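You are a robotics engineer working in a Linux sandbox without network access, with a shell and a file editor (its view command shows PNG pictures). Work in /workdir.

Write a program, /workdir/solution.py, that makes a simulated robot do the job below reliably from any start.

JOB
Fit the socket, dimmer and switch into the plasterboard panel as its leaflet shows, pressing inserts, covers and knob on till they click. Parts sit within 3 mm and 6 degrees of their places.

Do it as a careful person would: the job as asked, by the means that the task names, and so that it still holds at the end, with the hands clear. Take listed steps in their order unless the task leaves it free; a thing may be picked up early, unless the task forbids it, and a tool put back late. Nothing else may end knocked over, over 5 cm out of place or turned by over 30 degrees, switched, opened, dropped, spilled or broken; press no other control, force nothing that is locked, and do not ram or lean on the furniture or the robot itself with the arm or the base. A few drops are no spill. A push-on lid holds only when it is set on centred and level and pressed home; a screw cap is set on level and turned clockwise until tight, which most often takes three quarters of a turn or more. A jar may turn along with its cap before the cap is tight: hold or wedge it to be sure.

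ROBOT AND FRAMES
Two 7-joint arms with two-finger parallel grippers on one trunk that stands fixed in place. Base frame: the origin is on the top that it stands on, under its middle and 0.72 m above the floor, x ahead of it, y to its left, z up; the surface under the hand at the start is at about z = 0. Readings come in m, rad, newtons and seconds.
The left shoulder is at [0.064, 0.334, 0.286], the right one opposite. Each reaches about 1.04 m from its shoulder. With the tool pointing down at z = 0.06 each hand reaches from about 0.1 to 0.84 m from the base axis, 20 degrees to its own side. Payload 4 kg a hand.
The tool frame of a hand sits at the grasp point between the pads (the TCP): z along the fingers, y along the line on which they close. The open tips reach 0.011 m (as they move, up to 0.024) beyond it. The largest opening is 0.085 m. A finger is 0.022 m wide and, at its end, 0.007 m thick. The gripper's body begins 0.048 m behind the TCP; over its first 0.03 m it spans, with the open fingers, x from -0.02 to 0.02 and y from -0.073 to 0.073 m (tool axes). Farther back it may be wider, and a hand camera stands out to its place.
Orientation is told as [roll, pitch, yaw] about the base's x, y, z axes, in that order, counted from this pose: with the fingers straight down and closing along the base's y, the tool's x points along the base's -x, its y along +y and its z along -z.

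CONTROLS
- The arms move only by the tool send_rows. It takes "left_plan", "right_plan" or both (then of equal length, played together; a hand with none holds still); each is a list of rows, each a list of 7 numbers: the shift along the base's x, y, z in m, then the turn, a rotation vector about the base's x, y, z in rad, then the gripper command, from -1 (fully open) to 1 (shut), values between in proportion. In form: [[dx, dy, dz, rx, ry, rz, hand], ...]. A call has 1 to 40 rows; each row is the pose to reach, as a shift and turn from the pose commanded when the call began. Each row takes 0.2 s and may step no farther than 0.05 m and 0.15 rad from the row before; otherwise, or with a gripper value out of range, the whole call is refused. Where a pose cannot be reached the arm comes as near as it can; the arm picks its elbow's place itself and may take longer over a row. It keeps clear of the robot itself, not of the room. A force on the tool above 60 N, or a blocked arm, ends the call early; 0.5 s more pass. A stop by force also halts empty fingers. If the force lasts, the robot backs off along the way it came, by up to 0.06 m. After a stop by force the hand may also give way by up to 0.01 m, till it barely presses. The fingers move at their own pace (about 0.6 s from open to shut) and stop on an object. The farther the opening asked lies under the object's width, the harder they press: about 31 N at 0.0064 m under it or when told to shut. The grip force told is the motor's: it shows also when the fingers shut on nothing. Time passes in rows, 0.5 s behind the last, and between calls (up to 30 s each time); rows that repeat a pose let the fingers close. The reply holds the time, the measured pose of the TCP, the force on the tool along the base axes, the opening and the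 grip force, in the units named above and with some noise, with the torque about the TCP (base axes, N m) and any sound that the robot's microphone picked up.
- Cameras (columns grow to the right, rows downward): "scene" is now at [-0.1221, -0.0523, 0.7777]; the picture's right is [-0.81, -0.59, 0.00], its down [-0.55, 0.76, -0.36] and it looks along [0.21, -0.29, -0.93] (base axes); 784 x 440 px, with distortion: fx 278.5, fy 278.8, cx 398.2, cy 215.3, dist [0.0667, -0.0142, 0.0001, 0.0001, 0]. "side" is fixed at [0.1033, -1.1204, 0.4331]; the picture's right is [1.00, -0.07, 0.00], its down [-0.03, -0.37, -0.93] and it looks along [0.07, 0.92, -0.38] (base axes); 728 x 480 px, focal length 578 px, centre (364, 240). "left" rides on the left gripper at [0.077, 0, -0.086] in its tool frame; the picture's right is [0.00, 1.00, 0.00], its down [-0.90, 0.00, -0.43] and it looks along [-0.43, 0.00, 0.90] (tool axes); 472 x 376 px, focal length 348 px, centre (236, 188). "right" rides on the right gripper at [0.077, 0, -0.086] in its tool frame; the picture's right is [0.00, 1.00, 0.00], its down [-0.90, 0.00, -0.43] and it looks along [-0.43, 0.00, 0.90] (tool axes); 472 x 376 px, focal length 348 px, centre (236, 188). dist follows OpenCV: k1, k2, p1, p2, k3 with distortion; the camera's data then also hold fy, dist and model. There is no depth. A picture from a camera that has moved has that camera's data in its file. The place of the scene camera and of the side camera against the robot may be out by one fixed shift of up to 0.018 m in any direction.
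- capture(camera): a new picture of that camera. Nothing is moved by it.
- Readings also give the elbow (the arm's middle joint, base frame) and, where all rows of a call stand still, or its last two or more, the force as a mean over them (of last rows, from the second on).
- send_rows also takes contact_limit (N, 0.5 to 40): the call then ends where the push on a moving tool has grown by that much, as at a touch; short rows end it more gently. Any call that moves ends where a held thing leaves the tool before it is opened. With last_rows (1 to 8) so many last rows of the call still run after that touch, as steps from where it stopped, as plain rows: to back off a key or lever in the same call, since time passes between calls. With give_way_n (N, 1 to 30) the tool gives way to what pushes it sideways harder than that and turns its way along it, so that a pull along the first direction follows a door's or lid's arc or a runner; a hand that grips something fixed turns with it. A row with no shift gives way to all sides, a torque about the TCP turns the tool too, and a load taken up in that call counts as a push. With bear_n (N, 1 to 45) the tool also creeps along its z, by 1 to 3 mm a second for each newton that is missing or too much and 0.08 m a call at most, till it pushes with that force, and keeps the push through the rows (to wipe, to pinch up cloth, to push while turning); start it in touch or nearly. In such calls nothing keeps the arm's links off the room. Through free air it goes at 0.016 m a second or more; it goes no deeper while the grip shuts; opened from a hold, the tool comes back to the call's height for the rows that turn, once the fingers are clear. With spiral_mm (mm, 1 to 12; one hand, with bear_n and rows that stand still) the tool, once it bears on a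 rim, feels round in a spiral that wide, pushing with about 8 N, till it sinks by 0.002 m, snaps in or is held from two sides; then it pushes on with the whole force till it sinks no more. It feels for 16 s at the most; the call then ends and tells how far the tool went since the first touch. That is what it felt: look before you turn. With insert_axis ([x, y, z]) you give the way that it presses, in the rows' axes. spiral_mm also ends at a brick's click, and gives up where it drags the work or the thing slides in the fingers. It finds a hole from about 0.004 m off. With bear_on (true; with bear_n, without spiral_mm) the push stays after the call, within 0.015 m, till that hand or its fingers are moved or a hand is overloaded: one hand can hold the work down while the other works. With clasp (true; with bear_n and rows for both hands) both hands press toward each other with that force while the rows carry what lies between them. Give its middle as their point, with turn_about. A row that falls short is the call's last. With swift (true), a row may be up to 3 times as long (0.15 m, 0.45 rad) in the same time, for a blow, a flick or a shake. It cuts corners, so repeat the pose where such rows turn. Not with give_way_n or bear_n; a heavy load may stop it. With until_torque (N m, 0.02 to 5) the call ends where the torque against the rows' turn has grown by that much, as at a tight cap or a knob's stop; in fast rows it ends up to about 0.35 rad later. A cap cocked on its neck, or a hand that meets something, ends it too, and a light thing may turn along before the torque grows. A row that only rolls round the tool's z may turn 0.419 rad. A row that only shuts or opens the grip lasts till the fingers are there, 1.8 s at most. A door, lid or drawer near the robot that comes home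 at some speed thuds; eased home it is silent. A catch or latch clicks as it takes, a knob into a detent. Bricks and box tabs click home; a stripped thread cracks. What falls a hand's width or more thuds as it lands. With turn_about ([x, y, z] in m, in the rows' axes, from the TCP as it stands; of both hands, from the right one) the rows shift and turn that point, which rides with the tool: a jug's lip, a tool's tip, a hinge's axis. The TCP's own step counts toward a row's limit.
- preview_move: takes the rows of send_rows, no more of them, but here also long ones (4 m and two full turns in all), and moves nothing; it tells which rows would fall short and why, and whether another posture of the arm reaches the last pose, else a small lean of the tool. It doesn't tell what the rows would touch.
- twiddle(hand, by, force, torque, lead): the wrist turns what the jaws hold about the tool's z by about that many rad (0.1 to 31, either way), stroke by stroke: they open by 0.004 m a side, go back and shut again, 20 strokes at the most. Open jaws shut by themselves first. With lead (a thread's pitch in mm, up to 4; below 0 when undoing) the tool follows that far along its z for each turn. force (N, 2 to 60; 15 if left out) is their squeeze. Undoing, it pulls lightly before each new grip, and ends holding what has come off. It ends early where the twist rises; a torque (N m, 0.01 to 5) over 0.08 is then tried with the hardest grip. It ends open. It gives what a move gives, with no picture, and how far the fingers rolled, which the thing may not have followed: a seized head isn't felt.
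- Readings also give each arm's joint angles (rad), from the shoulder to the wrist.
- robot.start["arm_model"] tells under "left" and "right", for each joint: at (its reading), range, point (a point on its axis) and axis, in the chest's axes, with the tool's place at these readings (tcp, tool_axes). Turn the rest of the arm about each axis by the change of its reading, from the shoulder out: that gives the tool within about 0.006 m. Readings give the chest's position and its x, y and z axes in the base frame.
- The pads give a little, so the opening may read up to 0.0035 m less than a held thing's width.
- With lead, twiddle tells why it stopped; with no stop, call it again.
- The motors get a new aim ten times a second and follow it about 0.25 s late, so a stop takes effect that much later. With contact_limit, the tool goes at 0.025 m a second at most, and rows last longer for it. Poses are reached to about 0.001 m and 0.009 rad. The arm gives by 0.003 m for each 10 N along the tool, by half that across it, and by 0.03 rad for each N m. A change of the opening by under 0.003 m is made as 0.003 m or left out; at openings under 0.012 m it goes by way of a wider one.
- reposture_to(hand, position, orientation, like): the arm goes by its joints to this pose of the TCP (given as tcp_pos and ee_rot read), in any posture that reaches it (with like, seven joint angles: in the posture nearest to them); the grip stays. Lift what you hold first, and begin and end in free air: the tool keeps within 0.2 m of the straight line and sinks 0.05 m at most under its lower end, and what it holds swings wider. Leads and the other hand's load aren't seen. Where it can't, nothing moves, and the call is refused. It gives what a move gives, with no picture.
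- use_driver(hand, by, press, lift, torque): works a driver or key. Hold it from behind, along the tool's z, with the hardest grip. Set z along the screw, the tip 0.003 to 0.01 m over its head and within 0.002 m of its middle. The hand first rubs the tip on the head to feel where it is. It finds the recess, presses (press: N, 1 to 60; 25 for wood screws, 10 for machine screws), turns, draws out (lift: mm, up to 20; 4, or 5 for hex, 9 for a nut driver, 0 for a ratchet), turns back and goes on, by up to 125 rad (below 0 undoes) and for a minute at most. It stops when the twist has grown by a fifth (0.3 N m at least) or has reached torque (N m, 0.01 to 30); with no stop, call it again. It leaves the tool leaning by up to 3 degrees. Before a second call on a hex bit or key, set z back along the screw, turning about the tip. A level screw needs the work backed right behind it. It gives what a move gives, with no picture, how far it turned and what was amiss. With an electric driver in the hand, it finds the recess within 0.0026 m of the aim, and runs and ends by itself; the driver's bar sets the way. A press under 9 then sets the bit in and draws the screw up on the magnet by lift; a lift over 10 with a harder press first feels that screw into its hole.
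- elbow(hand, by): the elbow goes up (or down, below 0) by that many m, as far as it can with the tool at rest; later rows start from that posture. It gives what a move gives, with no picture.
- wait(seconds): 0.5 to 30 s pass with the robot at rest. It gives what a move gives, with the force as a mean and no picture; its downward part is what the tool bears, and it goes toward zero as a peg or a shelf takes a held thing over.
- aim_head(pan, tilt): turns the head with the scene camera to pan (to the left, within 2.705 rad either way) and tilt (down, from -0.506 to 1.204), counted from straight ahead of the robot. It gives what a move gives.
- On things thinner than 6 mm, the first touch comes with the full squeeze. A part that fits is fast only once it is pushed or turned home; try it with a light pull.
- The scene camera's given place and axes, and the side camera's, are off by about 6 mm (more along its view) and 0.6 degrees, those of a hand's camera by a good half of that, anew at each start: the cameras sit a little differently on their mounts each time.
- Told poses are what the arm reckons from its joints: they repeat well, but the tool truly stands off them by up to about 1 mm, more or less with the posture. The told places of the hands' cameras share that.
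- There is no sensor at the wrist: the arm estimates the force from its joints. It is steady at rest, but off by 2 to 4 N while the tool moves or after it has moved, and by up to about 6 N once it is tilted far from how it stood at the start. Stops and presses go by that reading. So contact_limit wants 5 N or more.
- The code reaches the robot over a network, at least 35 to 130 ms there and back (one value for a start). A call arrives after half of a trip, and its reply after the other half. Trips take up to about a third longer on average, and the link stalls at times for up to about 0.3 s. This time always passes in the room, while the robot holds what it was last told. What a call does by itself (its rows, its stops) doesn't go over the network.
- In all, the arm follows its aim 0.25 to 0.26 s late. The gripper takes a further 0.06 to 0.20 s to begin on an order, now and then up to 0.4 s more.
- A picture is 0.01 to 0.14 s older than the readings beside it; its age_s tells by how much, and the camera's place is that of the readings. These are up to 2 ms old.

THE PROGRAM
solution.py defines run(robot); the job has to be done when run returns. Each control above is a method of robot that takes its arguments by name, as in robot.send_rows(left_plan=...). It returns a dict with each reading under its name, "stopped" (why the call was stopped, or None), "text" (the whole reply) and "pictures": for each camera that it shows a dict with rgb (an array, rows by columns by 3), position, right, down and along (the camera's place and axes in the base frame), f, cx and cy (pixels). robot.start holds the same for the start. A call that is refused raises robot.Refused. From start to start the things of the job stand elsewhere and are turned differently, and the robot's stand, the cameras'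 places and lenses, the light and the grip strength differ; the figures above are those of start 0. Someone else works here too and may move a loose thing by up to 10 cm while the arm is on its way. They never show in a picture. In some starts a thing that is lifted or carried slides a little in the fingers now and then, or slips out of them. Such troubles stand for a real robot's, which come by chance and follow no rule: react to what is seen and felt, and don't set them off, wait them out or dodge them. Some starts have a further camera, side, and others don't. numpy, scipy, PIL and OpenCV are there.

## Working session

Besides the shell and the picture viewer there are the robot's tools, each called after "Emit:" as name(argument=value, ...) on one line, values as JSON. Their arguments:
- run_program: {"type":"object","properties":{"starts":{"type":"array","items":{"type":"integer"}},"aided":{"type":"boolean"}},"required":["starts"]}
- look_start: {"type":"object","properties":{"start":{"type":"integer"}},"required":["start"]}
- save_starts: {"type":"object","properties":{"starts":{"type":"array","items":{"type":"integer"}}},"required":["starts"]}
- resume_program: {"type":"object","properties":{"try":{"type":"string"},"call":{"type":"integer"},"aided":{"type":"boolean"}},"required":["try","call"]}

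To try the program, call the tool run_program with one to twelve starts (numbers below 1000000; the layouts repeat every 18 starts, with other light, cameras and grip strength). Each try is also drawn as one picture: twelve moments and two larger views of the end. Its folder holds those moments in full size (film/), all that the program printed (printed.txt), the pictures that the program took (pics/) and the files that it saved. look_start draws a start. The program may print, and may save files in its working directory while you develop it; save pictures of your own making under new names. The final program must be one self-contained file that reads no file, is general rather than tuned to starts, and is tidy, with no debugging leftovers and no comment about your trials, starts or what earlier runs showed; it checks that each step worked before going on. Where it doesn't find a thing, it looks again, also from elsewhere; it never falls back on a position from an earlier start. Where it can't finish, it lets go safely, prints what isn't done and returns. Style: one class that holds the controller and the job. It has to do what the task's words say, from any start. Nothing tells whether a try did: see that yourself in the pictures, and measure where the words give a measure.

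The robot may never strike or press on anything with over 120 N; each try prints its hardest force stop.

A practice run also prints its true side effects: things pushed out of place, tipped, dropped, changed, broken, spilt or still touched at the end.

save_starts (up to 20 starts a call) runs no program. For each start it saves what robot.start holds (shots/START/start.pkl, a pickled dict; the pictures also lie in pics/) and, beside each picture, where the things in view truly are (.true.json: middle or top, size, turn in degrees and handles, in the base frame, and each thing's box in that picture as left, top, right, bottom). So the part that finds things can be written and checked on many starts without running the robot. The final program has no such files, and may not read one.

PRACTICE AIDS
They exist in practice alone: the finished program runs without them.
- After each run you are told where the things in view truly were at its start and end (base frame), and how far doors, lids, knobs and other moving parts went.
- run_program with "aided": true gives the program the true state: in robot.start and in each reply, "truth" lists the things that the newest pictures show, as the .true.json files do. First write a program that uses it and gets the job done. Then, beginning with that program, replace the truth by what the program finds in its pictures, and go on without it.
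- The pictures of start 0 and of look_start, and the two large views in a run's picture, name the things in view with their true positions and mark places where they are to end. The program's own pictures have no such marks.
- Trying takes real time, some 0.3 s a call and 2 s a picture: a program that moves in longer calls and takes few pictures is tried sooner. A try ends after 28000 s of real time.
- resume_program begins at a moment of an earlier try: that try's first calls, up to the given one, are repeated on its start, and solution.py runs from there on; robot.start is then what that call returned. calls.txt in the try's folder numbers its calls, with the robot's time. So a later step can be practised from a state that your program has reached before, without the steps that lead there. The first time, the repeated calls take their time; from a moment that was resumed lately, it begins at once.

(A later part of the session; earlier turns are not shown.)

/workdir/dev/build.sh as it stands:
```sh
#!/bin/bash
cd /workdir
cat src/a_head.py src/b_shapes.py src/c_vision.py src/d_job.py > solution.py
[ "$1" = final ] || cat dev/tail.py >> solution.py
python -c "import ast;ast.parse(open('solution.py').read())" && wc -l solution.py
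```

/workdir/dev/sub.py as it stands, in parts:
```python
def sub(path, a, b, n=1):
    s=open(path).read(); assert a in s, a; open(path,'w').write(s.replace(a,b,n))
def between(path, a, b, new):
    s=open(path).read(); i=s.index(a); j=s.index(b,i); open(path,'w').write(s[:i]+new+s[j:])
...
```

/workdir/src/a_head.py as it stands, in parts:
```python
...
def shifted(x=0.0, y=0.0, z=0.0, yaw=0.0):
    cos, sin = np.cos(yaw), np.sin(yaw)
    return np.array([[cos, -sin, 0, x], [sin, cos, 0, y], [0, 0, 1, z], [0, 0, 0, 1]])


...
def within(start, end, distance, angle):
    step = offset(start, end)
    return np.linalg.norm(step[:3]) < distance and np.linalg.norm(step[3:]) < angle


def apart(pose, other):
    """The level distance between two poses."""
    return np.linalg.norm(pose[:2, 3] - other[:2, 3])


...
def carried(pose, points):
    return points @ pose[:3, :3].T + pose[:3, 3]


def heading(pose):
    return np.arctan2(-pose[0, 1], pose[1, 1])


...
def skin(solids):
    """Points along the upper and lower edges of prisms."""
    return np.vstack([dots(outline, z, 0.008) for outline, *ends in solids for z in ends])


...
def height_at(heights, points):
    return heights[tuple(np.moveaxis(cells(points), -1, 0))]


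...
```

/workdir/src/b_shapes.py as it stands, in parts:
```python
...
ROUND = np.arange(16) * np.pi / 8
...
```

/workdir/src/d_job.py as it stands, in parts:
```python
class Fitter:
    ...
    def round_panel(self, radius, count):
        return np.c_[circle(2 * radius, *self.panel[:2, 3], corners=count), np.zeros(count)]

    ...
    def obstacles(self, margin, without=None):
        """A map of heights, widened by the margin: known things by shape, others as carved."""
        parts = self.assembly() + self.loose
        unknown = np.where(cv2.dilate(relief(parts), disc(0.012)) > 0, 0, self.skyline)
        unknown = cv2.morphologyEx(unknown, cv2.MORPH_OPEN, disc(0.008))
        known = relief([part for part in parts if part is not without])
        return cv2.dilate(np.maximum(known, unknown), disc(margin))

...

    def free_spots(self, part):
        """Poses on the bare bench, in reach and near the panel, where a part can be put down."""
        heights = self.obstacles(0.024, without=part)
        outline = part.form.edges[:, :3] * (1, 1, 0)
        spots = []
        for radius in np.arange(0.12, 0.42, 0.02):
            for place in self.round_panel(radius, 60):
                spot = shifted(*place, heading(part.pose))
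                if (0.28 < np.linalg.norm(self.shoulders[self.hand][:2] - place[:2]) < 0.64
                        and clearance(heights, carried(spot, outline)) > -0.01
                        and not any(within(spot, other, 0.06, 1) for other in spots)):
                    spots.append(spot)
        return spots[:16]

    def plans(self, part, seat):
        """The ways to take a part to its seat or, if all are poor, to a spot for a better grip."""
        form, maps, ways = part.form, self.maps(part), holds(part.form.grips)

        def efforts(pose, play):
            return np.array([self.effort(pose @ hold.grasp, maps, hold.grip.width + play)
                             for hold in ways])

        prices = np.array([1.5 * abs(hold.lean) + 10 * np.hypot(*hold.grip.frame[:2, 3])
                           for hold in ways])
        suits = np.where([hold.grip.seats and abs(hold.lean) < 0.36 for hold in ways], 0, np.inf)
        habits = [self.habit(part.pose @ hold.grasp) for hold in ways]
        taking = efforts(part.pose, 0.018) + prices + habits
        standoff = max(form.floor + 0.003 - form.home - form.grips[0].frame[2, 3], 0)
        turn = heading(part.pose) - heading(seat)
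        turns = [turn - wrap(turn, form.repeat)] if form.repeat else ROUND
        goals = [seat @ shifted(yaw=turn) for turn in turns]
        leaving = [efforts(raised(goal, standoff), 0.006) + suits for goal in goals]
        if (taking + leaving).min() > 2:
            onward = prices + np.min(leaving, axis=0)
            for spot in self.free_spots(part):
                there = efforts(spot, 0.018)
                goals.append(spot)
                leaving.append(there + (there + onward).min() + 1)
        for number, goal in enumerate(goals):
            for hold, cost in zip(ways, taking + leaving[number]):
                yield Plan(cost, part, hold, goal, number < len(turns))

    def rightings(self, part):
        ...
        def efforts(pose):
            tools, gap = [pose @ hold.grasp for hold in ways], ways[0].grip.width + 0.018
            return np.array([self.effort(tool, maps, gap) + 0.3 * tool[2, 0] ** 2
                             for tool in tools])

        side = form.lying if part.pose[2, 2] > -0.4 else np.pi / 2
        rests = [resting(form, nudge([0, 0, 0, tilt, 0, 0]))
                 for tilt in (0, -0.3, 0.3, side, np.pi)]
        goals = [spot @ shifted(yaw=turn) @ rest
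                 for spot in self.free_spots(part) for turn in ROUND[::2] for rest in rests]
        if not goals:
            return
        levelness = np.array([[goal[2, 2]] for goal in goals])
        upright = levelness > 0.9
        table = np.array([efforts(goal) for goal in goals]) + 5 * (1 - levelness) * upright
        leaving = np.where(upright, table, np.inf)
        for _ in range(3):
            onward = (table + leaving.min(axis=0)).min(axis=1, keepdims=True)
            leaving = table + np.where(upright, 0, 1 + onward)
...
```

```bash
cd /workdir; cat > /tmp/e.py <<'EOF'
exec(open('dev/sub.py').read())
between(D, "    def free_spots(self, part):", "    def plans(self, part, seat):", '''    def vacant(self, part, poses):
        """Those of the poses at which a part would lie on the bare bench."""
        heights, body = self.obstacles(0.024, without=part), skin(part.form.solids)
        return [pose for pose in poses if height_at(heights, carried(pose, body)).max() < 0.01]

    def free_spots(self, part):
        """Poses on the bare bench, in reach and near the panel, where a part can be put down."""
        poses = [shifted(*place, heading(part.pose))
                 for radius in np.arange(0.12, 0.42, 0.02) for place in self.round_panel(radius, 60)]
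        spots = []
        for spot in self.vacant(part, poses):
            if (0.28 < apart(spot, shifted(*self.shoulders[self.hand])) < 0.64
                    and not any(within(spot, other, 0.06, 1) for other in spots)):
                spots.append(spot)
        return spots[:16]

''')
sub(D, '''        goals = [spot @ shifted(yaw=turn) @ rest
                 for spot in self.free_spots(part) for turn in ROUND[::2] for rest in rests]
''', '''        goals = self.vacant(part, [spot @ shifted(yaw=turn) @ rest for spot in self.free_spots(part)
                                   for turn in ROUND[::2] for rest in rests])
''')
EOF
cat dev/sub.py; python /tmp/e.py; grep -n "apart(" src/*.py; awk 'length>100{print FILENAME": "FNR}' src/*.py; grep -n "def vacant" -A 22 src/d_job.py; cat dev/tail.py | head -150
```

```text
def sub(path, a, b, n=1):
    s=open(path).read(); assert a in s, a; open(path,'w').write(s.replace(a,b,n))
def between(path, a, b, new):
    s=open(path).read(); i=s.index(a); j=s.index(b,i); open(path,'w').write(s[:i]+new+s[j:])
A,B,C,D,T='src/a_head.py','src/b_shapes.py','src/c_vision.py','src/d_job.py','dev/tail.py'
src/a_head.py:90:def apart(pose, other):
src/d_job.py:483:            if (0.28 < apart(spot, shifted(*self.shoulders[self.hand])) < 0.64
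src/d_job.py: 480
472:    def vacant(self, part, poses):
473-        """Those of the poses at which a part would lie on the bare bench."""
474-        heights, body = self.obstacles(0.024, without=part), skin(part.form.solids)
475-        return [pose for pose in poses if height_at(heights, carried(pose, body)).max() < 0.01]
476-
477-    def free_spots(self, part):
478-        """Poses on the bare bench, in reach and near the panel, where a part can be put down."""
479-        poses = [shifted(*place, heading(part.pose))
480-                 for radius in np.arange(0.12, 0.42, 0.02) for place in self.round_panel(radius, 60)]
481-        spots = []
482-        for spot in self.vacant(part, poses):
483-            if (0.28 < apart(spot, shifted(*self.shoulders[self.hand])) < 0.64
484-                    and not any(within(spot, other, 0.06, 1) for other in spots)):
485-                spots.append(spot)
486-        return spots[:16]
487-
488-    def plans(self, part, seat):
489-        """The ways to take a part to its seat or, if all are poor, to a spot for a better grip."""
490-        form, maps, ways = part.form, self.maps(part), holds(part.form.grips)
491-
492-        def efforts(pose, play):
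493-            return np.array([self.effort(pose @ hold.grasp, maps, hold.grip.width + play)
494-                             for hold in ways])


# ---- dev logging
import functools, time as _time, traceback, pickle
np.set_printoptions(precision=1, suppress=True, linewidth=220)
_log = open("log.txt", "w", buffering=1)
def L(*a): print(*a, file=_log)
def _mm(p): return f"{p[:3, 3] * 1000} {np.degrees(heading(p)):.1f}"
def _d(a, b):
    o = offset(a, b); return f"{o[:3]*1000} {np.round(o[3:]*1000)}"
def _name(form): return next((k for k, v in SHAPES.items() if v is form), "panel")
def _wrap(name, after=None, before=None):
    orig = getattr(Fitter, name)
    @functools.wraps(orig)
    def f(s, *a, **k):
        pre = before(s, *a, **k) if before else None
        r = orig(s, *a, **k)
        if after: after(s, r, pre, *a, **k)
        return r
    setattr(Fitter, name, f)
_n = [0, 0]
def _call(s, r, pre, control, **k):
    _n[0] += 1
    if "camera" in k: _n[1] += 1
    opts = {x: y for x, y in k.items() if not x.endswith("_plan")}
    if r.get("stopped") or r.get("heard"):
        L(f"   #{_n[0]} t={r['time']:.0f}", opts, "z=%.1f tip=%.1f" % (s.tool()[2, 3] * 1000, 1000 * carried(s.tool(), np.array([[x, 0, fingertip(s.opening())] for x in (-0.011, 0.011)]))[:, 2].min()), "F", r.get(s.hand + "_ft_force"), "w", s.opening(), str(r.get("stopped")).split("): ")[-1][:40], r.get("heard") or "")
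_wrap("call", _call)
def _follow(s, r, pre, poses, **k):
    if not r and not s.readings["stopped"]: L("   SHORT", _d(s.tool(), poses[-1]), np.round(s.polar(poses[-1]), 2).tolist(), s.readings[s.hand + "_joint angles"], "F", s.readings[s.hand + "_ft_force"], s.readings["text"][-200:].replace("\n", " | "))
_wrap("follow", _follow)
_wrap("travel", lambda s, r, pre, g: L(f"  travel #{_n[0]}", _mm(g), np.round(s.polar(g), 2).tolist(), "j", np.round(s.readings[s.hand + "_joint angles"], 1)))
_wrap("route", lambda s, r, pre, a, b: setattr(s, "_top", max(p[2, 3] for p in r)))
_wrap("feasible", lambda s, r, pre, p: r or L("  infeasible", [np.round(s.polar(q), 2).tolist() for q in p], s.readings["text"].split("(", 1)[-1][:120].replace("\n", " ")))
_wrap("calibrate", lambda s, r, pre, v: L("calibrated", s.hand, len(v), _mm(s.panel), _d(np.eye(4), s.mount)))
def _survey(s, r, pre):
    L("loose", [(_name(p.form), *np.round(p.pose[:2, 3] * 1000).tolist()) for p in s.loose])
    pickle.dump(dict(hand=s.hand, shoulders=s.shoulders, panel=s.panel, mount=s.mount, skyline=s.skyline.astype(np.float16), aim=s.aim, loose=[(_name(p.form), p.pose) for p in s.loose]), open("state.pkl", "wb"))
    cv2.imwrite(f"map_{s.hand}.png", np.uint8(np.clip(s.obstacles(0.0) / 0.28, 0, 1) ** 0.6 * 255)[::-1, ::-1])
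_wrap("survey", _survey)
_wrap("choose", lambda s, r, pre, *a: L("  plan", _name(r.part.form), _mm(r.part.pose), "cost %.2f" % r.cost, "turn %.0f lean %.2f" % (np.degrees(heading(r.hold.grasp)), r.hold.lean), "final" if r.final else ("RELAY", _mm(r.goal))))
_wrap("fit", lambda s, r, pre, *a: L("==", a, r, "t=%.0f" % s.readings["time"], f"#{_n[0]}"), lambda s, *a: L("== start", a))
_wrap("measure", lambda s, r, pre, v, p: L("  measure", r, _d(pre, p.pose), "sup %.2f" % _last[0]), lambda s, v, p: p.pose)
_wrap("fit_held", lambda s, r, pre, v, sp: L("  held", "SLID" if sp is SLID else "", _d(s.tool() @ s.held.pose, s.tool() @ r.pose), "sup %.2f" % r.support, "top %.2f" % s._top))
_wrap("wiggle", lambda s, r, pre: L("  WIGGLE sank %.1f" % ((pre - s.tool()[2, 3]) * 1000), s.readings[s.hand + "_ft_force"]), lambda s: s.tool()[2, 3])
_wrap("drift", lambda s, r, pre, v, g, seat, o: L("  drift", len(g), _d(seat, r @ seat), "sup %.2f n %d" % tuple(_last[:2])))
_wrap("lower_in", lambda s, r, pre, seat: L("  lower_in", r, _d(seat, s.tool() @ s.held.pose)))
_wrap("examine", lambda s, r, pre, p: L("  inspect", r[1][:3] * 1000, np.round(r[1][3:] * 1000), "sup %.2f n %d" % tuple(_last[:2])))
_wrap("recover", None, lambda s: L("  RECOVER", f"#{_n[0]} pic {_n[1]}", "held" if s.held else "", "w", s.opening(), _mm(s.tool()), "sup %.2f" % _last[0], _said[-1:]))
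_wrap("turn_round", lambda s, r, pre, a, t: L("  TURN %.1f" % np.degrees(t), "w", s.opening(), s.readings[s.hand + "_ft_force"], s.readings[s.hand + "_finger_force"]))
_said = []
_print = print
def print(*a, **k):
    if "file" not in k: _said.append(" ".join(map(str, a)))
    _print(*a, **k)
_wrap("unwind", lambda s, r, pre: L("  UNWIND" if abs(s.joints() - PARKED)[1:].max() > 0.5 or pre[5] < 0 else "  unwind", pre, np.round(s.joints(), 1)), lambda s: np.round(s.joints(), 1))
def _study(s, r, pre, form, point, guesses):
    L("  SEARCH", _name(form), point * 1000, f"#{pre[0]}-{_n[0]}", [(_mm(p.pose), "tilt %.2f" % np.arccos(min(p.pose[2, 2], 1))) for p in s.loose if p.form is form and not any(p is q for q in pre[1])], "merits", sorted(_merits)[::-1][:4]); _merits.clear()
_wrap("study", _study, lambda s, *a: (_n[0], list(s.loose)))
_merits = []
_fit_views = fit_views
def fit_views(*a):
    r = _fit_views(*a); _merits.append((round(r.merit), round(float(np.arccos(np.clip(r.pose[2, 2], -1, 1))), 1))); return r
_last = [0, 0, None]
_fit_edges = fit_edges
def fit_edges(*a, **k):
    r = _fit_edges(*a, **k)
    _last[:] = (r.support, len(r.points), r.pose) if r else (-1, 0, None)
    return r
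```

```bash
cd /workdir; cat > /tmp/e.py <<'EOF'
exec(open('dev/sub.py').read())
sub(D, '''        poses = [shifted(*place, heading(part.pose))
                 for radius in np.arange(0.12, 0.42, 0.02) for place in self.round_panel(radius, 60)]
''', '''        poses = [shifted(*place, heading(part.pose)) for radius in np.arange(0.12, 0.42, 0.02)
                 for place in self.round_panel(radius, 60)]
''')
EOF
python /tmp/e.py; awk 'length>100{print FILENAME": "FNR}' src/*.py; dev/build.sh
```

```text
1701 solution.py
```

Emit:
run_program(starts=[126,127,128,129,130,131,132,133,134,135,136,137])

```text
start 126: the program ran to its end; ended at 633 s after 385 calls; force stops 0; side effects: none; picture: runs/052_start126/film.png
truly, at the start (base frame, m): wall box middle [0.18, -0.077, 0.024], turned -108.0 degrees; wall box middle [0.313, -0.076, 0.024], turned -74.0 degrees; wall box middle [0.496, -0.101, 0.024], turned -74.0 degrees; triple frame middle [0.42, -0.278, 0.006], turned -90.0 degrees; socket insert middle [0.442, -0.521, 0.02], turned -82.0 degrees; dimmer insert middle [0.194, -0.488, 0.028], turned -86.0 degrees; switch insert middle [0.336, -0.509, 0.02], turned -104.0 degrees; socket cover middle [0.272, 0.079, 0.007], turned -79.0 degrees; dimmer cover middle [0.109, -0.565, 0.007], turned -94.0 degrees; switch rocker middle [0.382, 0.022, 0.007], turned -106.0 degrees; dimmer knob middle [0.321, -0.637, 0.008], turned -76.0 degrees; worn stator middle [0.34, 0.155, 0.05], turned -90.0 degrees; wing nut middle [0.43, 0.17, 0.012], turned -120.0 degrees; panel leaflet middle [0.662, -0.22, 0.133], turned -91.0 degrees; new stator middle [0.24, 0.16, 0.05], turned -90.0 degrees; wing nut middle [0.43, 0.245, 0.012], turned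 -70.0 degrees
truly, at the end (base frame, m): wall box middle [0.26, -0.28, 0.034], turned -90.0 degrees; wall box middle [0.26, -0.208, 0.034], turned -89.0 degrees; wall box middle [0.26, -0.352, 0.034], turned -90.0 degrees; triple frame middle [0.26, -0.28, 0.062], turned -90.0 degrees; socket insert middle [0.26, -0.209, 0.05], turned -90.0 degrees; dimmer insert middle [0.26, -0.28, 0.057], turned -90.0 degrees; switch insert middle [0.26, -0.351, 0.05], turned -90.0 degrees; socket cover middle [0.26, -0.209, 0.066], turned -90.0 degrees; dimmer cover middle [0.26, -0.28, 0.066], turned -90.0 degrees; switch rocker middle [0.26, -0.351, 0.066], turned -90.0 degrees; dimmer knob middle [0.26, -0.28, 0.082], turned -77.0 degrees; scrap tray middle [0.275, 0.545, 0.018], turned -90.0 degrees; outlet flange middle [0.405, 0.375, 0.027], turned -87.0 degrees; pump leaflet middle [0.649, 0.335, 0.133], turned -90.0 degrees; wing nut middle [0.43, 0.245, 0.012], turned -70.0 degrees

start 127: the program ran to its end; ended at 623 s after 390 calls; force stops 0; side effects: none; picture: runs/052_start127/film.png
truly, at the start (base frame, m): wall box middle [0.11, -0.136, 0.024], turned -94.0 degrees; wall box middle [0.249, -0.076, 0.024], turned -69.0 degrees; wall box middle [0.478, -0.046, 0.024], turned -104.0 degrees; triple frame middle [0.43, -0.257, 0.006], turned -82.0 degrees; socket insert middle [0.408, -0.468, 0.02], turned -107.0 degrees; dimmer insert middle [0.144, -0.521, 0.028], turned -103.0 degrees; switch insert middle [0.256, -0.498, 0.02], turned -99.0 degrees; socket cover middle [0.138, 0.001, 0.007], turned -122.0 degrees; dimmer cover middle [0.265, -0.608, 0.007], turned -81.0 degrees; switch rocker middle [0.33, 0.043,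 0.007], turned -54.0 degrees; dimmer knob middle [0.366, -0.575, 0.008], turned -107.0 degrees; worn stator middle [0.34, 0.155, 0.05], turned -90.0 degrees; panel leaflet middle [0.641, -0.251, 0.133], turned -89.0 degrees; wing nut middle [0.43, 0.17, 0.012], turned -120.0 degrees; new stator middle [0.24, 0.16, 0.05], turned -90.0 degrees; wing nut middle [0.43, 0.245, 0.012], turned -70.0 degrees
truly, at the end (base frame, m): wall box middle [0.26, -0.279, 0.034], turned -90.0 degrees; wall box middle [0.26, -0.209, 0.034], turned -89.0 degrees; wall box middle [0.26, -0.351, 0.034], turned -90.0 degrees; triple frame middle [0.26, -0.28, 0.062], turned -90.0 degrees; socket insert middle [0.26, -0.209, 0.05], turned -91.0 degrees; dimmer insert middle [0.26, -0.28, 0.057], turned -90.0 degrees; switch insert middle [0.26, -0.351, 0.05], turned -90.0 degrees; socket cover middle [0.26, -0.209, 0.066], turned -91.0 degrees; dimmer cover middle [0.26, -0.28, 0.066], turned -90.0 degrees; switch rocker middle [0.26, -0.351, 0.066], turned -90.0 degrees; dimmer knob middle [0.26, -0.28, 0.082], turned -84.0 degrees; scrap tray middle [0.275, 0.545, 0.018], turned -90.0 degrees; outlet flange middle [0.405, 0.375, 0.027], turned -87.0 degrees; pump leaflet middle [0.649, 0.335, 0.133], turned -90.0 degrees; wing nut middle [0.43, 0.245, 0.012], turned -70.0 degrees

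start 128: the program ran to its end; ended at 571 s after 386 calls; force stops 0; side effects: none; picture: runs/052_start128/film.png
truly, at the start (base frame, m): wall box middle [0.148, -0.066, 0.024], turned -122.0 degrees; wall box middle [0.318, -0.076, 0.024], turned -90.0 degrees; wall box middle [0.458, -0.045, 0.024], turned -82.0 degrees; triple frame middle [0.424, -0.291, 0.006], turned -94.0 degrees; socket insert middle [0.378, -0.472, 0.02], turned -118.0 degrees; dimmer insert middle [0.181, -0.51, 0.028], turned -94.0 degrees; switch insert middle [0.276, -0.482, 0.02], turned -94.0 degrees; socket cover middle [0.153, 0.079, 0.007], turned -100.0 degrees; dimmer cover middle [0.149, -0.601, 0.007], turned -91.0 degrees; switch rocker middle [0.348, 0.022, 0.007], turned -99.0 degrees; dimmer knob middle [0.34, -0.607, 0.008], turned -58.0 degrees; worn stator middle [0.34, 0.155, 0.05], turned -90.0 degrees; wing nut middle [0.43, 0.17, 0.012], turned -120.0 degrees; new stator middle [0.24, 0.16, 0.05], turned -90.0 degrees; wing nut middle [0.43, 0.245, 0.012], turned -70.0 degrees
truly, at the end (base frame, m): wall box middle [0.26, -0.28, 0.034], turned -89.0 degrees; wall box middle [0.26, -0.351, 0.034], turned -92.0 degrees; wall box middle [0.26, -0.209, 0.034], turned -91.0 degrees; triple frame middle [0.26, -0.28, 0.062], turned -90.0 degrees; socket insert middle [0.26, -0.209, 0.05], turned -90.0 degrees; dimmer insert middle [0.26, -0.28, 0.057], turned -90.0 degrees; switch insert middle [0.26, -0.351, 0.05], turned -90.0 degrees; socket cover middle [0.26, -0.209, 0.066], turned -90.0 degrees; dimmer cover middle [0.26, -0.28, 0.066], turned -90.0 degrees; switch rocker middle [0.26, -0.351, 0.066], turned -90.0 degrees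; dimmer knob middle [0.26, -0.28, 0.082], turned -58.0 degrees; scrap tray middle [0.275, 0.545, 0.018], turned -90.0 degrees; outlet flange middle [0.405, 0.375, 0.027], turned -87.0 degrees; panel leaflet middle [0.606, -0.352, 0.133], turned -93.0 degrees; pump leaflet middle [0.649, 0.335, 0.133], turned -90.0 degrees; wing nut middle [0.43, 0.245, 0.012], turned -70.0 degrees

start 129: the program ran to its end; ended at 561 s after 363 calls; force stops 0; side effects: none; picture: runs/052_start129/film.png
truly, at the start (base frame, m): wall box middle [0.142, -0.03, 0.024], turned -87.0 degrees; wall box middle [0.25, -0.056, 0.024], turned -80.0 degrees; wall box middle [0.429, -0.077, 0.024], turned -74.0 degrees; triple frame middle [0.416, -0.281, 0.006], turned -96.0 degrees; socket insert middle [0.433, -0.464, 0.02], turned -91.0 degrees; dimmer insert middle [0.217, -0.481, 0.028], turned -65.0 degrees; switch insert middle [0.331, -0.526, 0.02], turned -79.0 degrees; socket cover middle [0.197, 0.076, 0.007], turned -96.0 degrees; dimmer cover middle [0.138, -0.598, 0.007], turned -91.0 degrees; switch rocker middle [0.314, 0.064, 0.007], turned -118.0 degrees; dimmer knob middle [0.416, -0.568, 0.008], turned -115.0 degrees; wing nut middle [0.43, 0.17, 0.012], turned -120.0 degrees; worn stator middle [0.34, 0.155, 0.05], turned -90.0 degrees; panel leaflet middle [0.624, -0.385, 0.133], turned -93.0 degrees; wing nut middle [0.43, 0.245, 0.012], turned -70.0 degrees; new stator middle [0.24, 0.16, 0.05], turned -90.0 degrees
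truly, at the end (base frame, m): wall box middle [0.26, -0.351, 0.034], turned -90.0 degrees; wall box middle [0.26, -0.208, 0.034], turned -86.0 degrees; triple frame middle [0.26, -0.28, 0.062], turned -90.0 degrees; socket insert middle [0.26, -0.209, 0.05], turned -90.0 degrees; dimmer insert middle [0.26, -0.28, 0.057], turned -89.0 degrees; switch insert middle [0.26, -0.351, 0.05], turned -90.0 degrees; socket cover middle [0.26, -0.209, 0.066], turned -90.0 degrees; dimmer cover middle [0.26, -0.28, 0.066], turned -90.0 degrees; switch rocker middle [0.26, -0.351, 0.066], turned -90.0 degrees; dimmer knob middle [0.26, -0.28, 0.082], turned -48.0 degrees; scrap tray middle [0.275, 0.545, 0.018], turned -90.0 degrees; outlet flange middle [0.405, 0.375, 0.027], turned -87.0 degrees; panel leaflet middle [0.624, -0.385, 0.133], turned -93.0 degrees; pump leaflet middle [0.649, 0.335, 0.133], turned -90.0 degrees; wing nut middle [0.43, 0.245, 0.012], turned -70.0 degrees

start 130: the program ran to its end; ended at 571 s after 378 calls; force stops 0; side effects: none; picture: runs/052_start130/film.png
truly, at the start (base frame, m): wall box middle [0.224, -0.07, 0.024], turned -82.0 degrees; wall box middle [0.316, -0.04, 0.024], turned -94.0 degrees; wall box middle [0.422, 0.001, 0.024], turned -118.0 degrees; triple frame middle [0.398, -0.27, 0.006], turned -77.0 degrees; socket insert middle [0.41, -0.572, 0.02], turned -93.0 degrees; dimmer insert middle [0.205, -0.502, 0.028], turned -72.0 degrees; switch insert middle [0.314, -0.523, 0.02], turned -72.0 degrees; socket cover middle [0.228, 0.039, 0.007], turned -116.0 degrees; dimmer cover middle [0.151, -0.632, 0.007], turned -63.0 degrees; switch rocker middle [0.329, 0.063, 0.007], turned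 -83.0 degrees; dimmer knob middle [0.359, -0.651, 0.008], turned -68.0 degrees; worn stator middle [0.34, 0.155, 0.05], turned -90.0 degrees; wing nut middle [0.43, 0.17, 0.012], turned -120.0 degrees; panel leaflet middle [0.609, -0.284, 0.133], turned -90.0 degrees; new stator middle [0.24, 0.16, 0.05], turned -90.0 degrees; wing nut middle [0.43, 0.245, 0.012], turned -70.0 degrees
truly, at the end (base frame, m): wall box middle [0.26, -0.28, 0.034], turned -90.0 degrees; wall box middle [0.26, -0.208, 0.034], turned -91.0 degrees; wall box middle [0.26, -0.351, 0.034], turned -90.0 degrees; triple frame middle [0.26, -0.28, 0.062], turned -90.0 degrees; socket insert middle [0.26, -0.209, 0.05], turned -90.0 degrees; dimmer insert middle [0.26, -0.28, 0.057], turned -90.0 degrees; switch insert middle [0.26, -0.351, 0.05], turned -90.0 degrees; socket cover middle [0.26, -0.209, 0.066], turned -90.0 degrees; dimmer cover middle [0.26, -0.28, 0.066], turned -90.0 degrees; switch rocker middle [0.26, -0.351, 0.066], turned -90.0 degrees; dimmer knob middle [0.26, -0.28, 0.082], turned -90.0 degrees; scrap tray middle [0.275, 0.545, 0.018], turned -90.0 degrees; outlet flange middle [0.405, 0.375, 0.027], turned -87.0 degrees; panel leaflet middle [0.609, -0.284, 0.133], turned -90.0 degrees; pump leaflet middle [0.649, 0.335, 0.133], turned -90.0 degrees; wing nut middle [0.43, 0.245, 0.012], turned -70.0 degrees

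start 131: the program ran to its end; ended at 763 s after 456 calls; force stops 0; side effects: none; picture: runs/052_start131/film.png
truly, at the start (base frame, m): wall box middle [0.137, -0.076, 0.024], turned -67.0 degrees; wall box middle [0.286, -0.037, 0.024], turned -103.0 degrees; wall box middle [0.475, -0.162, 0.024], turned -83.0 degrees; triple frame middle [0.372, -0.255, 0.006], turned -91.0 degrees; socket insert middle [0.443, -0.448, 0.02], turned -94.0 degrees; dimmer insert middle [0.2, -0.519, 0.028], turned -102.0 degrees; switch insert middle [0.316, -0.475, 0.02], turned -75.0 degrees; socket cover middle [0.156, 0.09, 0.007], turned -56.0 degrees; dimmer cover middle [0.245, -0.615, 0.007], turned -56.0 degrees; switch rocker middle [0.383, 0.005, 0.007], turned -95.0 degrees; dimmer knob middle [0.385, -0.595, 0.008], turned -96.0 degrees; worn stator middle [0.34, 0.155, 0.05], turned -90.0 degrees; panel leaflet middle [0.654, -0.256, 0.133], turned -87.0 degrees; wing nut middle [0.43, 0.17, 0.012], turned -120.0 degrees; new stator middle [0.24, 0.16, 0.05], turned -90.0 degrees; wing nut middle [0.43, 0.245, 0.012], turned -70.0 degrees
truly, at the end (base frame, m): wall box middle [0.26, -0.28, 0.034], turned -90.0 degrees; wall box middle [0.261, -0.351, 0.034], turned -93.0 degrees; triple frame middle [0.26, -0.28, 0.062], turned -90.0 degrees; socket insert middle [0.26, -0.209, 0.05], turned -91.0 degrees; dimmer insert middle [0.26, -0.28, 0.057], turned -90.0 degrees; switch insert middle [0.26, -0.351, 0.05], turned -90.0 degrees; socket cover middle [0.26, -0.209, 0.066], turned -91.0 degrees; dimmer cover middle [0.26, -0.28, 0.066], turned -90.0 degrees; switch rocker middle [0.26, -0.351, 0.066], turned -89.0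 degrees; dimmer knob middle [0.26, -0.28, 0.082], turned -163.0 degrees; scrap tray middle [0.275, 0.545, 0.018], turned -90.0 degrees; outlet flange middle [0.405, 0.375, 0.027], turned -87.0 degrees; pump leaflet middle [0.649, 0.335, 0.133], turned -90.0 degrees; wing nut middle [0.43, 0.245, 0.012], turned -70.0 degrees
frame: something is in the way
frame: something is in the way
frame: something is in the way
frame: something is in the way
frame: something is in the way
frame: something is in the way

start 132: the program ran to its end; ended at 736 s after 434 calls; force stops 0; side effects: none; picture: runs/052_start132/film.png
truly, at the start (base frame, m): wall box middle [0.102, -0.103, 0.024], turned -100.0 degrees; wall box middle [0.241, -0.052, 0.024], turned -104.0 degrees; wall box middle [0.465, -0.031, 0.024], turned -129.0 degrees; triple frame middle [0.425, -0.243, 0.006], turned -86.0 degrees; socket insert middle [0.404, -0.492, 0.02], turned -108.0 degrees; switch insert middle [0.283, -0.513, 0.02], turned -113.0 degrees; socket cover middle [0.118, 0.009, 0.007], turned -104.0 degrees; dimmer cover middle [0.293, -0.646, 0.007], turned -98.0 degrees; switch rocker middle [0.367, 0.049, 0.007], turned -80.0 degrees; dimmer knob middle [0.412, -0.617, 0.008], turned -86.0 degrees; worn stator middle [0.34, 0.155, 0.05], turned -90.0 degrees; panel leaflet middle [0.614, -0.32, 0.133], turned -96.0 degrees; wing nut middle [0.43, 0.17, 0.012], turned -120.0 degrees; new stator middle [0.24, 0.16, 0.05], turned -90.0 degrees
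truly, at the end (base frame, m): wall box middle [0.26, -0.351, 0.034], turned -89.0 degrees; wall box middle [0.26, -0.208, 0.034], turned -89.0 degrees; wall box middle [0.26, -0.279, 0.034], turned -90.0 degrees; triple frame middle [0.26, -0.28, 0.062], turned -90.0 degrees; socket insert middle [0.26, -0.209, 0.05], turned -90.0 degrees; switch insert middle [0.26, -0.351, 0.05], turned -90.0 degrees; socket cover middle [0.26, -0.209, 0.066], turned -90.0 degrees; dimmer cover middle [0.26, -0.28, 0.066], turned -90.0 degrees; switch rocker middle [0.26, -0.351, 0.066], turned -90.0 degrees; dimmer knob middle [0.26, -0.28, 0.082], turned -42.0 degrees; scrap tray middle [0.275, 0.545, 0.018], turned -90.0 degrees; outlet flange middle [0.405, 0.375, 0.027], turned -87.0 degrees; panel leaflet middle [0.614, -0.32, 0.133], turned -96.0 degrees; pump leaflet middle [0.649, 0.335, 0.133], turned -90.0 degrees; wing nut middle [0.43, 0.245, 0.012], turned -70.0 degrees
switch rocker: it slipped out of the fingers
switch rocker: it was not between the fingers

start 133: the program ran to its end; ended at 638 s after 387 calls; force stops 0; side effects: none; picture: runs/052_start133/film.png
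truly, at the start (base frame, m): wall box middle [0.218, -0.06, 0.024], turned -80.0 degrees; wall box middle [0.329, -0.056, 0.024], turned -81.0 degrees; wall box middle [0.436, -0.042, 0.024], turned -116.0 degrees; triple frame middle [0.421, -0.285, 0.006], turned -86.0 degrees; socket insert middle [0.383, -0.48, 0.02], turned -88.0 degrees; dimmer insert middle [0.115, -0.528, 0.028], turned -59.0 degrees; switch insert middle [0.259, -0.483, 0.02], turned -81.0 degrees; socket cover middle [0.151, 0.04, 0.007], turned -116.0 degrees; dimmer cover middle [0.251, -0.601, 0.007], turned -63.0 degrees; switch rocker middle [0.317, 0.07, 0.007], turned -55.0 degrees; dimmer knob middle [0.336, -0.657, 0.008], turned -100.0 degrees; worn stator middle [0.34, 0.155, 0.05], turned -90.0 degrees; panel leaflet middle [0.606, -0.246, 0.133], turned -93.0 degrees; wing nut middle [0.43, 0.17, 0.012], turned -120.0 degrees; new stator middle [0.24, 0.16, 0.05], turned -90.0 degrees
truly, at the end (base frame, m): wall box middle [0.26, -0.209, 0.034], turned -91.0 degrees; wall box middle [0.26, -0.28, 0.034], turned -87.0 degrees; wall box middle [0.26, -0.351, 0.034], turned -91.0 degrees; triple frame middle [0.26, -0.28, 0.062], turned -90.0 degrees; socket insert middle [0.26, -0.209, 0.05], turned -90.0 degrees; dimmer insert middle [0.26, -0.28, 0.057], turned -90.0 degrees; switch insert middle [0.26, -0.351, 0.05], turned -90.0 degrees; socket cover middle [0.26, -0.209, 0.066], turned -90.0 degrees; dimmer cover middle [0.26, -0.28, 0.066], turned -90.0 degrees; switch rocker middle [0.26, -0.351, 0.066], turned -90.0 degrees; dimmer knob middle [0.26, -0.28, 0.082], turned -145.0 degrees; scrap tray middle [0.275, 0.545, 0.018], turned -90.0 degrees; outlet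 flange middle [0.405, 0.375, 0.027], turned -87.0 degrees; pump leaflet middle [0.649, 0.335, 0.133], turned -90.0 degrees; wing nut middle [0.43, 0.245, 0.012], turned -70.0 degrees; panel leaflet middle [0.606, -0.246, 0.133], turned -93.0 degrees

start 134: the program ran to its end; ended at 587 s after 379 calls; force stops 0; side effects: none; picture: runs/052_start134/film.png
truly, at the start (base frame, m): wall box middle [0.128, -0.122, 0.024], turned -89.0 degrees; wall box middle [0.335, -0.038, 0.024], turned -105.0 degrees; wall box middle [0.485, -0.095, 0.024], turned -90.0 degrees; triple frame middle [0.44, -0.271, 0.006], turned -126.0 degrees; socket insert middle [0.439, -0.564, 0.02], turned -83.0 degrees; dimmer insert middle [0.088, -0.439, 0.028], turned -72.0 degrees; switch insert middle [0.329, -0.493, 0.02], turned -111.0 degrees; socket cover middle [0.33, 0.066, 0.007], turned -120.0 degrees; dimmer cover middle [0.119, -0.633, 0.007], turned -70.0 degrees; switch rocker middle [0.241, -0.031, 0.007], turned -91.0 degrees; dimmer knob middle [0.359, -0.583, 0.008], turned -120.0 degrees; worn stator middle [0.34, 0.155, 0.05], turned -90.0 degrees; wing nut middle [0.43, 0.17, 0.012], turned -120.0 degrees; panel leaflet middle [0.658, -0.312, 0.133], turned -91.0 degrees; new stator middle [0.24, 0.16, 0.05], turned -90.0 degrees
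truly, at the end (base frame, m): wall box middle [0.26, -0.351, 0.034], turned -90.0 degrees; wall box middle [0.26, -0.28, 0.034], turned -90.0 degrees; wall box middle [0.26, -0.209, 0.034], turned -92.0 degrees; triple frame middle [0.26, -0.28, 0.062], turned -90.0 degrees; socket insert middle [0.26, -0.209, 0.05], turned -90.0 degrees; dimmer insert middle [0.26, -0.28, 0.057], turned -90.0 degrees; switch insert middle [0.26, -0.351, 0.05], turned -90.0 degrees; socket cover middle [0.26, -0.209, 0.066], turned -90.0 degrees; dimmer cover middle [0.26, -0.28, 0.066], turned -90.0 degrees; switch rocker middle [0.26, -0.351, 0.066], turned -90.0 degrees; dimmer knob middle [0.26, -0.28, 0.082], turned -98.0 degrees; scrap tray middle [0.275, 0.545, 0.018], turned -90.0 degrees; outlet flange middle [0.405, 0.375, 0.027], turned -87.0 degrees; pump leaflet middle [0.649, 0.335, 0.133], turned -90.0 degrees; wing nut middle [0.43, 0.245, 0.012], turned -70.0 degrees; panel leaflet middle [0.658, -0.312, 0.133], turned -91.0 degrees

start 135: the program ran to its end; ended at 653 s after 393 calls; force stops 0; side effects: none; picture: runs/052_start135/film.png
truly, at the start (base frame, m): wall box middle [0.149, -0.064, 0.024], turned -121.0 degrees; wall box middle [0.277, -0.059, 0.024], turned -111.0 degrees; wall box middle [0.413, -0.004, 0.024], turned -113.0 degrees; triple frame middle [0.436, -0.275, 0.006], turned -106.0 degrees; socket insert middle [0.516, -0.481, 0.02], turned -106.0 degrees; dimmer insert middle [0.148, -0.511, 0.028], turned -119.0 degrees; switch insert middle [0.315, -0.532, 0.02], turned -101.0 degrees; socket cover middle [0.113, 0.061, 0.007], turned -119.0 degrees; dimmer cover middle [0.168, -0.633, 0.007],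 turned -102.0 degrees; switch rocker middle [0.31, 0.039, 0.007], turned -98.0 degrees; dimmer knob middle [0.371, -0.652, 0.008], turned -104.0 degrees; panel leaflet middle [0.629, -0.173, 0.133], turned -89.0 degrees; worn stator middle [0.34, 0.155, 0.05], turned -90.0 degrees; wing nut middle [0.43, 0.17, 0.012], turned -120.0 degrees; new stator middle [0.24, 0.16, 0.05], turned -90.0 degrees; wing nut middle [0.43, 0.245, 0.012], turned -70.0 degrees
truly, at the end (base frame, m): wall box middle [0.26, -0.28, 0.034], turned -87.0 degrees; wall box middle [0.26, -0.208, 0.034], turned -94.0 degrees; wall box middle [0.26, -0.351, 0.034], turned -90.0 degrees; triple frame middle [0.26, -0.28, 0.062], turned -90.0 degrees; socket insert middle [0.26, -0.209, 0.05], turned -91.0 degrees; dimmer insert middle [0.26, -0.28, 0.057], turned -90.0 degrees; switch insert middle [0.26, -0.351, 0.05], turned -90.0 degrees; socket cover middle [0.26, -0.209, 0.066], turned -90.0 degrees; dimmer cover middle [0.26, -0.28, 0.066], turned -89.0 degrees; switch rocker middle [0.26, -0.351, 0.066], turned -90.0 degrees; dimmer knob middle [0.26, -0.28, 0.082], turned -172.0 degrees; scrap tray middle [0.275, 0.545, 0.018], turned -90.0 degrees; outlet flange middle [0.405, 0.375, 0.027], turned -87.0 degrees; pump leaflet middle [0.649, 0.335, 0.133], turned -90.0 degrees; wing nut middle [0.43, 0.245, 0.012], turned -70.0 degrees
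wall box: it was not between the fingers

start 136: the program ran to its end; ended at 780 s after 436 calls; force stops 0; side effects: none; picture: runs/052_start136/film.png
truly, at the start (base frame, m): wall box middle [0.122, -0.024, 0.024], turned -74.0 degrees; wall box middle [0.247, -0.057, 0.024], turned -79.0 degrees; wall box middle [0.405, -0.066, 0.024], turned -58.0 degrees; triple frame middle [0.406, -0.356, 0.006], turned -81.0 degrees; socket insert middle [0.458, -0.546, 0.02], turned -100.0 degrees; dimmer insert middle [0.144, -0.468, 0.028], turned -67.0 degrees; switch insert middle [0.246, -0.526, 0.02], turned -94.0 degrees; socket cover middle [0.224, 0.072, 0.007], turned -108.0 degrees; dimmer cover middle [0.32, -0.649, 0.007], turned -95.0 degrees; switch rocker middle [0.361, 0.033, 0.007], turned -75.0 degrees; dimmer knob middle [0.366, -0.534, 0.008], turned -121.0 degrees; panel leaflet middle [0.596, -0.15, 0.133], turned -85.0 degrees; worn stator middle [0.34, 0.155, 0.05], turned -90.0 degrees; wing nut middle [0.43, 0.17, 0.012], turned -120.0 degrees; new stator middle [0.24, 0.16, 0.05], turned -90.0 degrees; wing nut middle [0.43, 0.245, 0.012], turned -70.0 degrees
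truly, at the end (base frame, m): wall box middle [0.26, -0.28, 0.034], turned -90.0 degrees; wall box middle [0.261, -0.209, 0.034], turned -90.0 degrees; wall box middle [0.26, -0.351, 0.034], turned -89.0 degrees; triple frame middle [0.26, -0.28, 0.062], turned -90.0 degrees; socket insert middle [0.26, -0.209, 0.05], turned -90.0 degrees; dimmer insert middle [0.26, -0.28, 0.057], turned -90.0 degrees; switch insert middle [0.26, -0.351, 0.05], turned -90.0 degrees; socket cover middle [0.26, -0.209, 0.066], turned -90.0 degrees; dimmer cover middle [0.26, -0.28, 0.066], turned -90.0 degrees; switch rocker middle [0.26, -0.351, 0.066], turned -90.0 degrees; dimmer knob middle [0.26, -0.28, 0.082], turned -31.0 degrees; scrap tray middle [0.275, 0.545, 0.018], turned -90.0 degrees; outlet flange middle [0.405, 0.375, 0.027], turned -87.0 degrees; pump leaflet middle [0.649, 0.335, 0.133], turned -90.0 degrees; wing nut middle [0.43, 0.245, 0.012], turned -70.0 degrees
wall box: it was not between the fingers

start 137: the program ran to its end; ended at 738 s after 425 calls; force stops 0; side effects: none; picture: runs/052_start137/film.png
truly, at the start (base frame, m): wall box middle [0.129, -0.036, 0.024], turned -91.0 degrees; wall box middle [0.235, -0.032, 0.024], turned -100.0 degrees; wall box middle [0.425, -0.04, 0.024], turned -87.0 degrees; triple frame middle [0.413, -0.228, 0.006], turned -77.0 degrees; socket insert middle [0.413, -0.478, 0.02], turned -76.0 degrees; dimmer insert middle [0.191, -0.481, 0.028], turned -100.0 degrees; switch insert middle [0.314, -0.525, 0.02], turned -86.0 degrees; socket cover middle [0.243, 0.083, 0.007], turned -112.0 degrees; dimmer cover middle [0.173, -0.626, 0.007], turned -113.0 degrees; switch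 rocker middle [0.361, 0.052, 0.007], turned -62.0 degrees; dimmer knob middle [0.438, -0.563, 0.008], turned -65.0 degrees; panel leaflet middle [0.621, -0.321, 0.133], turned -88.0 degrees; worn stator middle [0.34, 0.155, 0.05], turned -90.0 degrees; wing nut middle [0.43, 0.17, 0.012], turned -120.0 degrees; new stator middle [0.24, 0.16, 0.05], turned -90.0 degrees
truly, at the end (base frame, m): wall box middle [0.26, -0.351, 0.034], turned -91.0 degrees; wall box middle [0.26, -0.28, 0.034], turned -89.0 degrees; wall box middle [0.259, -0.209, 0.034], turned -91.0 degrees; triple frame middle [0.26, -0.28, 0.062], turned -90.0 degrees; socket insert middle [0.26, -0.209, 0.05], turned -90.0 degrees; dimmer insert middle [0.26, -0.28, 0.057], turned -90.0 degrees; switch insert middle [0.26, -0.351, 0.05], turned -90.0 degrees; socket cover middle [0.26, -0.209, 0.066], turned -90.0 degrees; dimmer cover middle [0.26, -0.28, 0.066], turned -90.0 degrees; switch rocker middle [0.26, -0.351, 0.066], turned -90.0 degrees; dimmer knob middle [0.26, -0.28, 0.082], turned -110.0 degrees; scrap tray middle [0.275, 0.545, 0.018], turned -90.0 degrees; outlet flange middle [0.405, 0.375, 0.027], turned -87.0 degrees; panel leaflet middle [0.621, -0.321, 0.133], turned -88.0 degrees; pump leaflet middle [0.649, 0.335, 0.133], turned -90.0 degrees; wing nut middle [0.43, 0.245, 0.012], turned -70.0 degrees
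socket cover: it was not between the fingers
```

```bash
cd /workdir; sed -n "/== start ('frame'/,/== ('frame'/p" runs/052_start131/log.txt | cut -c1-200 | head -90
```

```text
== start ('frame', 1)
  plan frame [ 372.3 -254.4   -0. ] 89.4 cost 5.99 turn 180 lean -0.28 final
  travel #233 [ 372.6 -233.1   80.2] -90.6 [0.36, 0.53, 0.09, 1.03, -0.28, 0.0] j [ 0.1  0.6 -0.5  2.1  0.7  0.8  0.4]
  plan frame [ 371.9 -254.3   -0.4] 89.3 cost 5.69 turn 180 lean -0.28 final
   #236 t=396 {'contact_limit': 8} z=69.3 tip=56.3 F [-0.2, 1.5, 0.1] w 0.0852 the force on the tool changed by as much 
   #237 t=398 {'contact_limit': 8} z=69.3 tip=56.4 F [0.2, -1.1, -1.5] w 0.0852 the force on the tool changed by as much 
  RECOVER #237 pic 53  w 0.0852 [ 371.4 -235.4   69.3] -90.7 sup 0.98 ['frame: something is in the way']
  travel #240 [ 340.6 -522.   326.1] 145.6 [0.34, -0.6, 0.35, 0.0, 0.0, 0.0] j [-0.7  0.1 -0.1  1.7  0.   1.4 -0. ]
  plan frame [ 371.9 -254.3   -0.4] 89.3 cost 6.08 turn 180 lean -0.21 final
  travel #242 [ 372.4 -218.1   80.3] -90.7 [0.36, 0.51, 0.1, 1.04, -0.21, -0.0] j [ 0.1  0.6 -0.5  2.1  0.7  0.8  0.4]
  plan frame [ 372.1 -254.2   -0.3] 89.3 cost 5.78 turn 180 lean -0.21 final
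   #245 t=416 {'contact_limit': 8} z=69.2 tip=56.7 F [-0.4, 1.4, 1.8] w 0.0852 the force on the tool changed by as much 
   #246 t=418 {'contact_limit': 8} z=69.2 tip=56.7 F [-2.4, 0.1, 0.1] w 0.0852 the force on the tool changed by as much 
  RECOVER #246 pic 54  w 0.0852 [ 372.4 -220.2   69.2] -90.6 sup 0.96 ['frame: something is in the way']
  travel #249 [ 340.6 -522.   326.1] 145.6 [0.34, -0.6, 0.35, 0.0, 0.0, 0.0] j [-0.6  0.1 -0.   1.7  0.   1.4 -0. ]
  plan frame [ 372.1 -254.2   -0.3] 89.3 cost 6.14 turn -0 lean 0.28 final
  travel #251 [ 372.4 -232.8   79.9] 89.3 [0.36, 0.53, 0.09, -2.11, 0.28, 0.0] j [ 0.8  0.5  0.4  2.1  0.1  0.7 -2.1]
  plan frame [ 371.9 -254.8   -0.2] 89.3 cost 5.84 turn -0 lean 0.28 final
   #254 t=435 {'contact_limit': 8} z=68.6 tip=55.6 F [0.3, 1.3, 2.2] w 0.0852 the force on the tool changed by as much 
   #255 t=436 {'contact_limit': 8} z=68.6 tip=55.6 F [-1.2, 0.0, 0.8] w 0.0852 the force on the tool changed by as much 
  RECOVER #255 pic 55  w 0.0852 [ 372.  -236.7   68.6] 89.4 sup 0.98 ['frame: something is in the way']
  travel #258 [ 340.6 -522.   326.1] 145.6 [0.34, -0.6, 0.35, 0.0, 0.0, 0.0] j [-0.8  0.1 -0.2  1.7  0.   1.3 -0. ]
  plan frame [ 371.9 -254.8   -0.2] 89.3 cost 6.16 turn 180 lean -0.21 final
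  travel #260 [ 372.5 -202.8   80.5] -90.7 [0.37, 0.55, 0.1, 1.01, -0.21, 0.0] j [ 0.1  0.6 -0.6  2.1  0.7  0.8  0.3]
  plan frame [ 371.9 -254.1   -0.3] 89.3 cost 5.86 turn 180 lean -0.21 final
   #263 t=453 {'contact_limit': 8} z=68.1 tip=55.7 F [0.4, -0.6, 1.8] w 0.0852 the force on the tool changed by as much 
   #264 t=454 {'contact_limit': 8} z=67.9 tip=55.5 F [-1.5, -0.1, 1.4] w 0.0852 the force on the tool changed by as much 
  RECOVER #264 pic 56  w 0.0852 [ 372.2 -205.1   67.9] -91.2 sup 0.97 ['frame: something is in the way']
  travel #267 [ 340.6 -522.   326.1] 145.6 [0.34, -0.6, 0.35, 0.0, 0.0, 0.0] j [-0.7  0.1 -0.2  1.7  0.   1.4 -0. ]
  plan frame [ 371.9 -254.1   -0.3] 89.3 cost 6.23 turn -0 lean 0.21 final
  travel #269 [ 372.3 -217.9   80.4] 89.3 [0.36, 0.51, 0.1, -2.1, 0.21, -0.0] j [ 0.7  0.5  0.3  2.1  0.1  0.6 -2.1]
  measure True [ 0.2 -0.6  0.2] [ 2. -0.  1.] sup 0.98
  plan frame [ 372.1 -254.7   -0.1] 89.3 cost 5.92 turn -0 lean 0.21 final
   #272 t=471 {'contact_limit': 8} z=68.3 tip=55.8 F [-2.3, 0.4, 0.4] w 0.0852 the force on the tool changed by as much 
   #273 t=472 {'contact_limit': 8} z=68.2 tip=55.8 F [-0.6, 1.1, 0.5] w 0.0852 the force on the tool changed by as much 
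  RECOVER #273 pic 57  w 0.0852 [ 372.4 -220.8   68.2] 89.3 sup 0.98 ['frame: something is in the way']
  travel #276 [ 340.6 -522.   326.1] 145.6 [0.34, -0.6, 0.35, 0.0, 0.0, 0.0] j [-0.7  0.1 -0.1  1.7  0.   1.4 -0. ]
  plan frame [ 372.1 -254.7   -0.1] 89.3 cost 6.34 turn -0 lean 0.21 final
  travel #278 [ 372.6 -202.6   80.6] 89.3 [0.37, 0.55, 0.1, -2.13, 0.21, -0.0] j [ 0.9  0.5  0.4  2.1 -0.   0.6 -2. ]
  measure True [-0.   0.  -0.1] [ 0.  0. -0.] sup 1.00
  plan frame [ 372.  -254.6   -0.2] 89.3 cost 6.04 turn -0 lean 0.21 final
   #281 t=488 {'contact_limit': 8} z=68.9 tip=56.5 F [-0.5, 0.7, 0.2] w 0.0852 the force on the tool changed by as much 
   #282 t=489 {'contact_limit': 8} z=68.8 tip=56.2 F [-0.6, 1.2, 1.3] w 0.0848 the force on the tool changed by as much 
  RECOVER #282 pic 58  w 0.0848 [ 373.3 -204.7   68.8] 89.3 sup 1.00 ['frame: something is in the way']
  travel #285 [ 340.6 -522.   326.1] 145.6 [0.34, -0.6, 0.35, 0.0, 0.0, 0.0] j [-0.6  0.1  0.   1.7 -0.   1.3  0. ]
  plan frame [ 372.  -254.6   -0.2] 89.3 cost 6.62 turn 180 lean 0.00 ('RELAY', '[ 406.4 -214.5    0. ] 89.3')
  travel #287 [ 406.4 -255.1   92.4] -90.7 [0.35, 0.21, 0.12, 1.35, 0.0, 0.0] j [-0.1  0.5 -0.4  2.1  0.3  0.6  1. ]
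  plan frame [ 371.8 -254.1   -0.1] 89.3 cost 6.32 turn 180 lean 0.00 ('RELAY', '[ 406.4 -214.5    0. ] 89.3')
  measure True [ 0.3  0.  -0.2] [-1. -1.  0.] sup 0.93
  measure True [-0.1 -0.2  0. ] [-0. -0.  0.] sup 0.94
  travel #297 [ 440.8 -214.9   57.6] -90.7 [0.4, 0.29, 0.08, 1.26, 0.0, 0.0] j [ 0.   0.6 -0.4  2.   0.4  0.6  0.9]
   #298 t=520 {'contact_limit': 7} z=27.2 tip=2.6 F [-1.4, 1.1, 0.7] w 0.0124 the force on the tool changed by as much 
  plan frame [ 406.4 -214.5    0. ] 89.3 cost 5.21 turn 180 lean -0.28 final
  travel #302 [ 406.6 -193.1   80.2] -90.7 [0.41, 0.57, 0.09, 0.99, -0.28, 0.0] j [ 0.4  0.6 -0.3  1.9  0.5  0.8  0.6]
  plan frame [ 406.3 -215.    -0.3] 89.4 cost 4.92 turn 180 lean -0.28 final
  measure True [-0.  -0.2 -0.1] [-1. -0. -1.] sup 0.99
  measure True [-0.2  0.3  0. ] [ 0. -1.  0.] sup 0.96
  travel #314 [ 260.2 -276.2  121.7] -89.9 [0.24, 0.61, 0.13, 0.96, -0.28, 0.0] j [ 0.3  0.2 -0.3  2.4  0.5  0.7  0.5]
  held  [-0.1 -0.1 -0. ] [ 2. -1.  5.] sup 0.96 top 0.12
  drift 7 [-0.3 -0.   0.2] [-1. -0. -1.] sup 0.90 n 333
   #319 t=550 {'contact_limit': 7} z=73.7 tip=58.9 F [-0.9, 1.1, 5.1] w 0.0808 the force on the tool changed by as much 
  lower_in True [ 0.1 -0.2 -0.2] [-2. -1. -8.]
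  drift 7 [-0.2 -0.1  0.1] [-1.  0. -0.] sup 0.93 n 362
  inspect [ 0.1 -0.3 -0. ] [-2. -0. -9.] sup 1.00 n 255
== ('frame', 1) None t=554 #323
```

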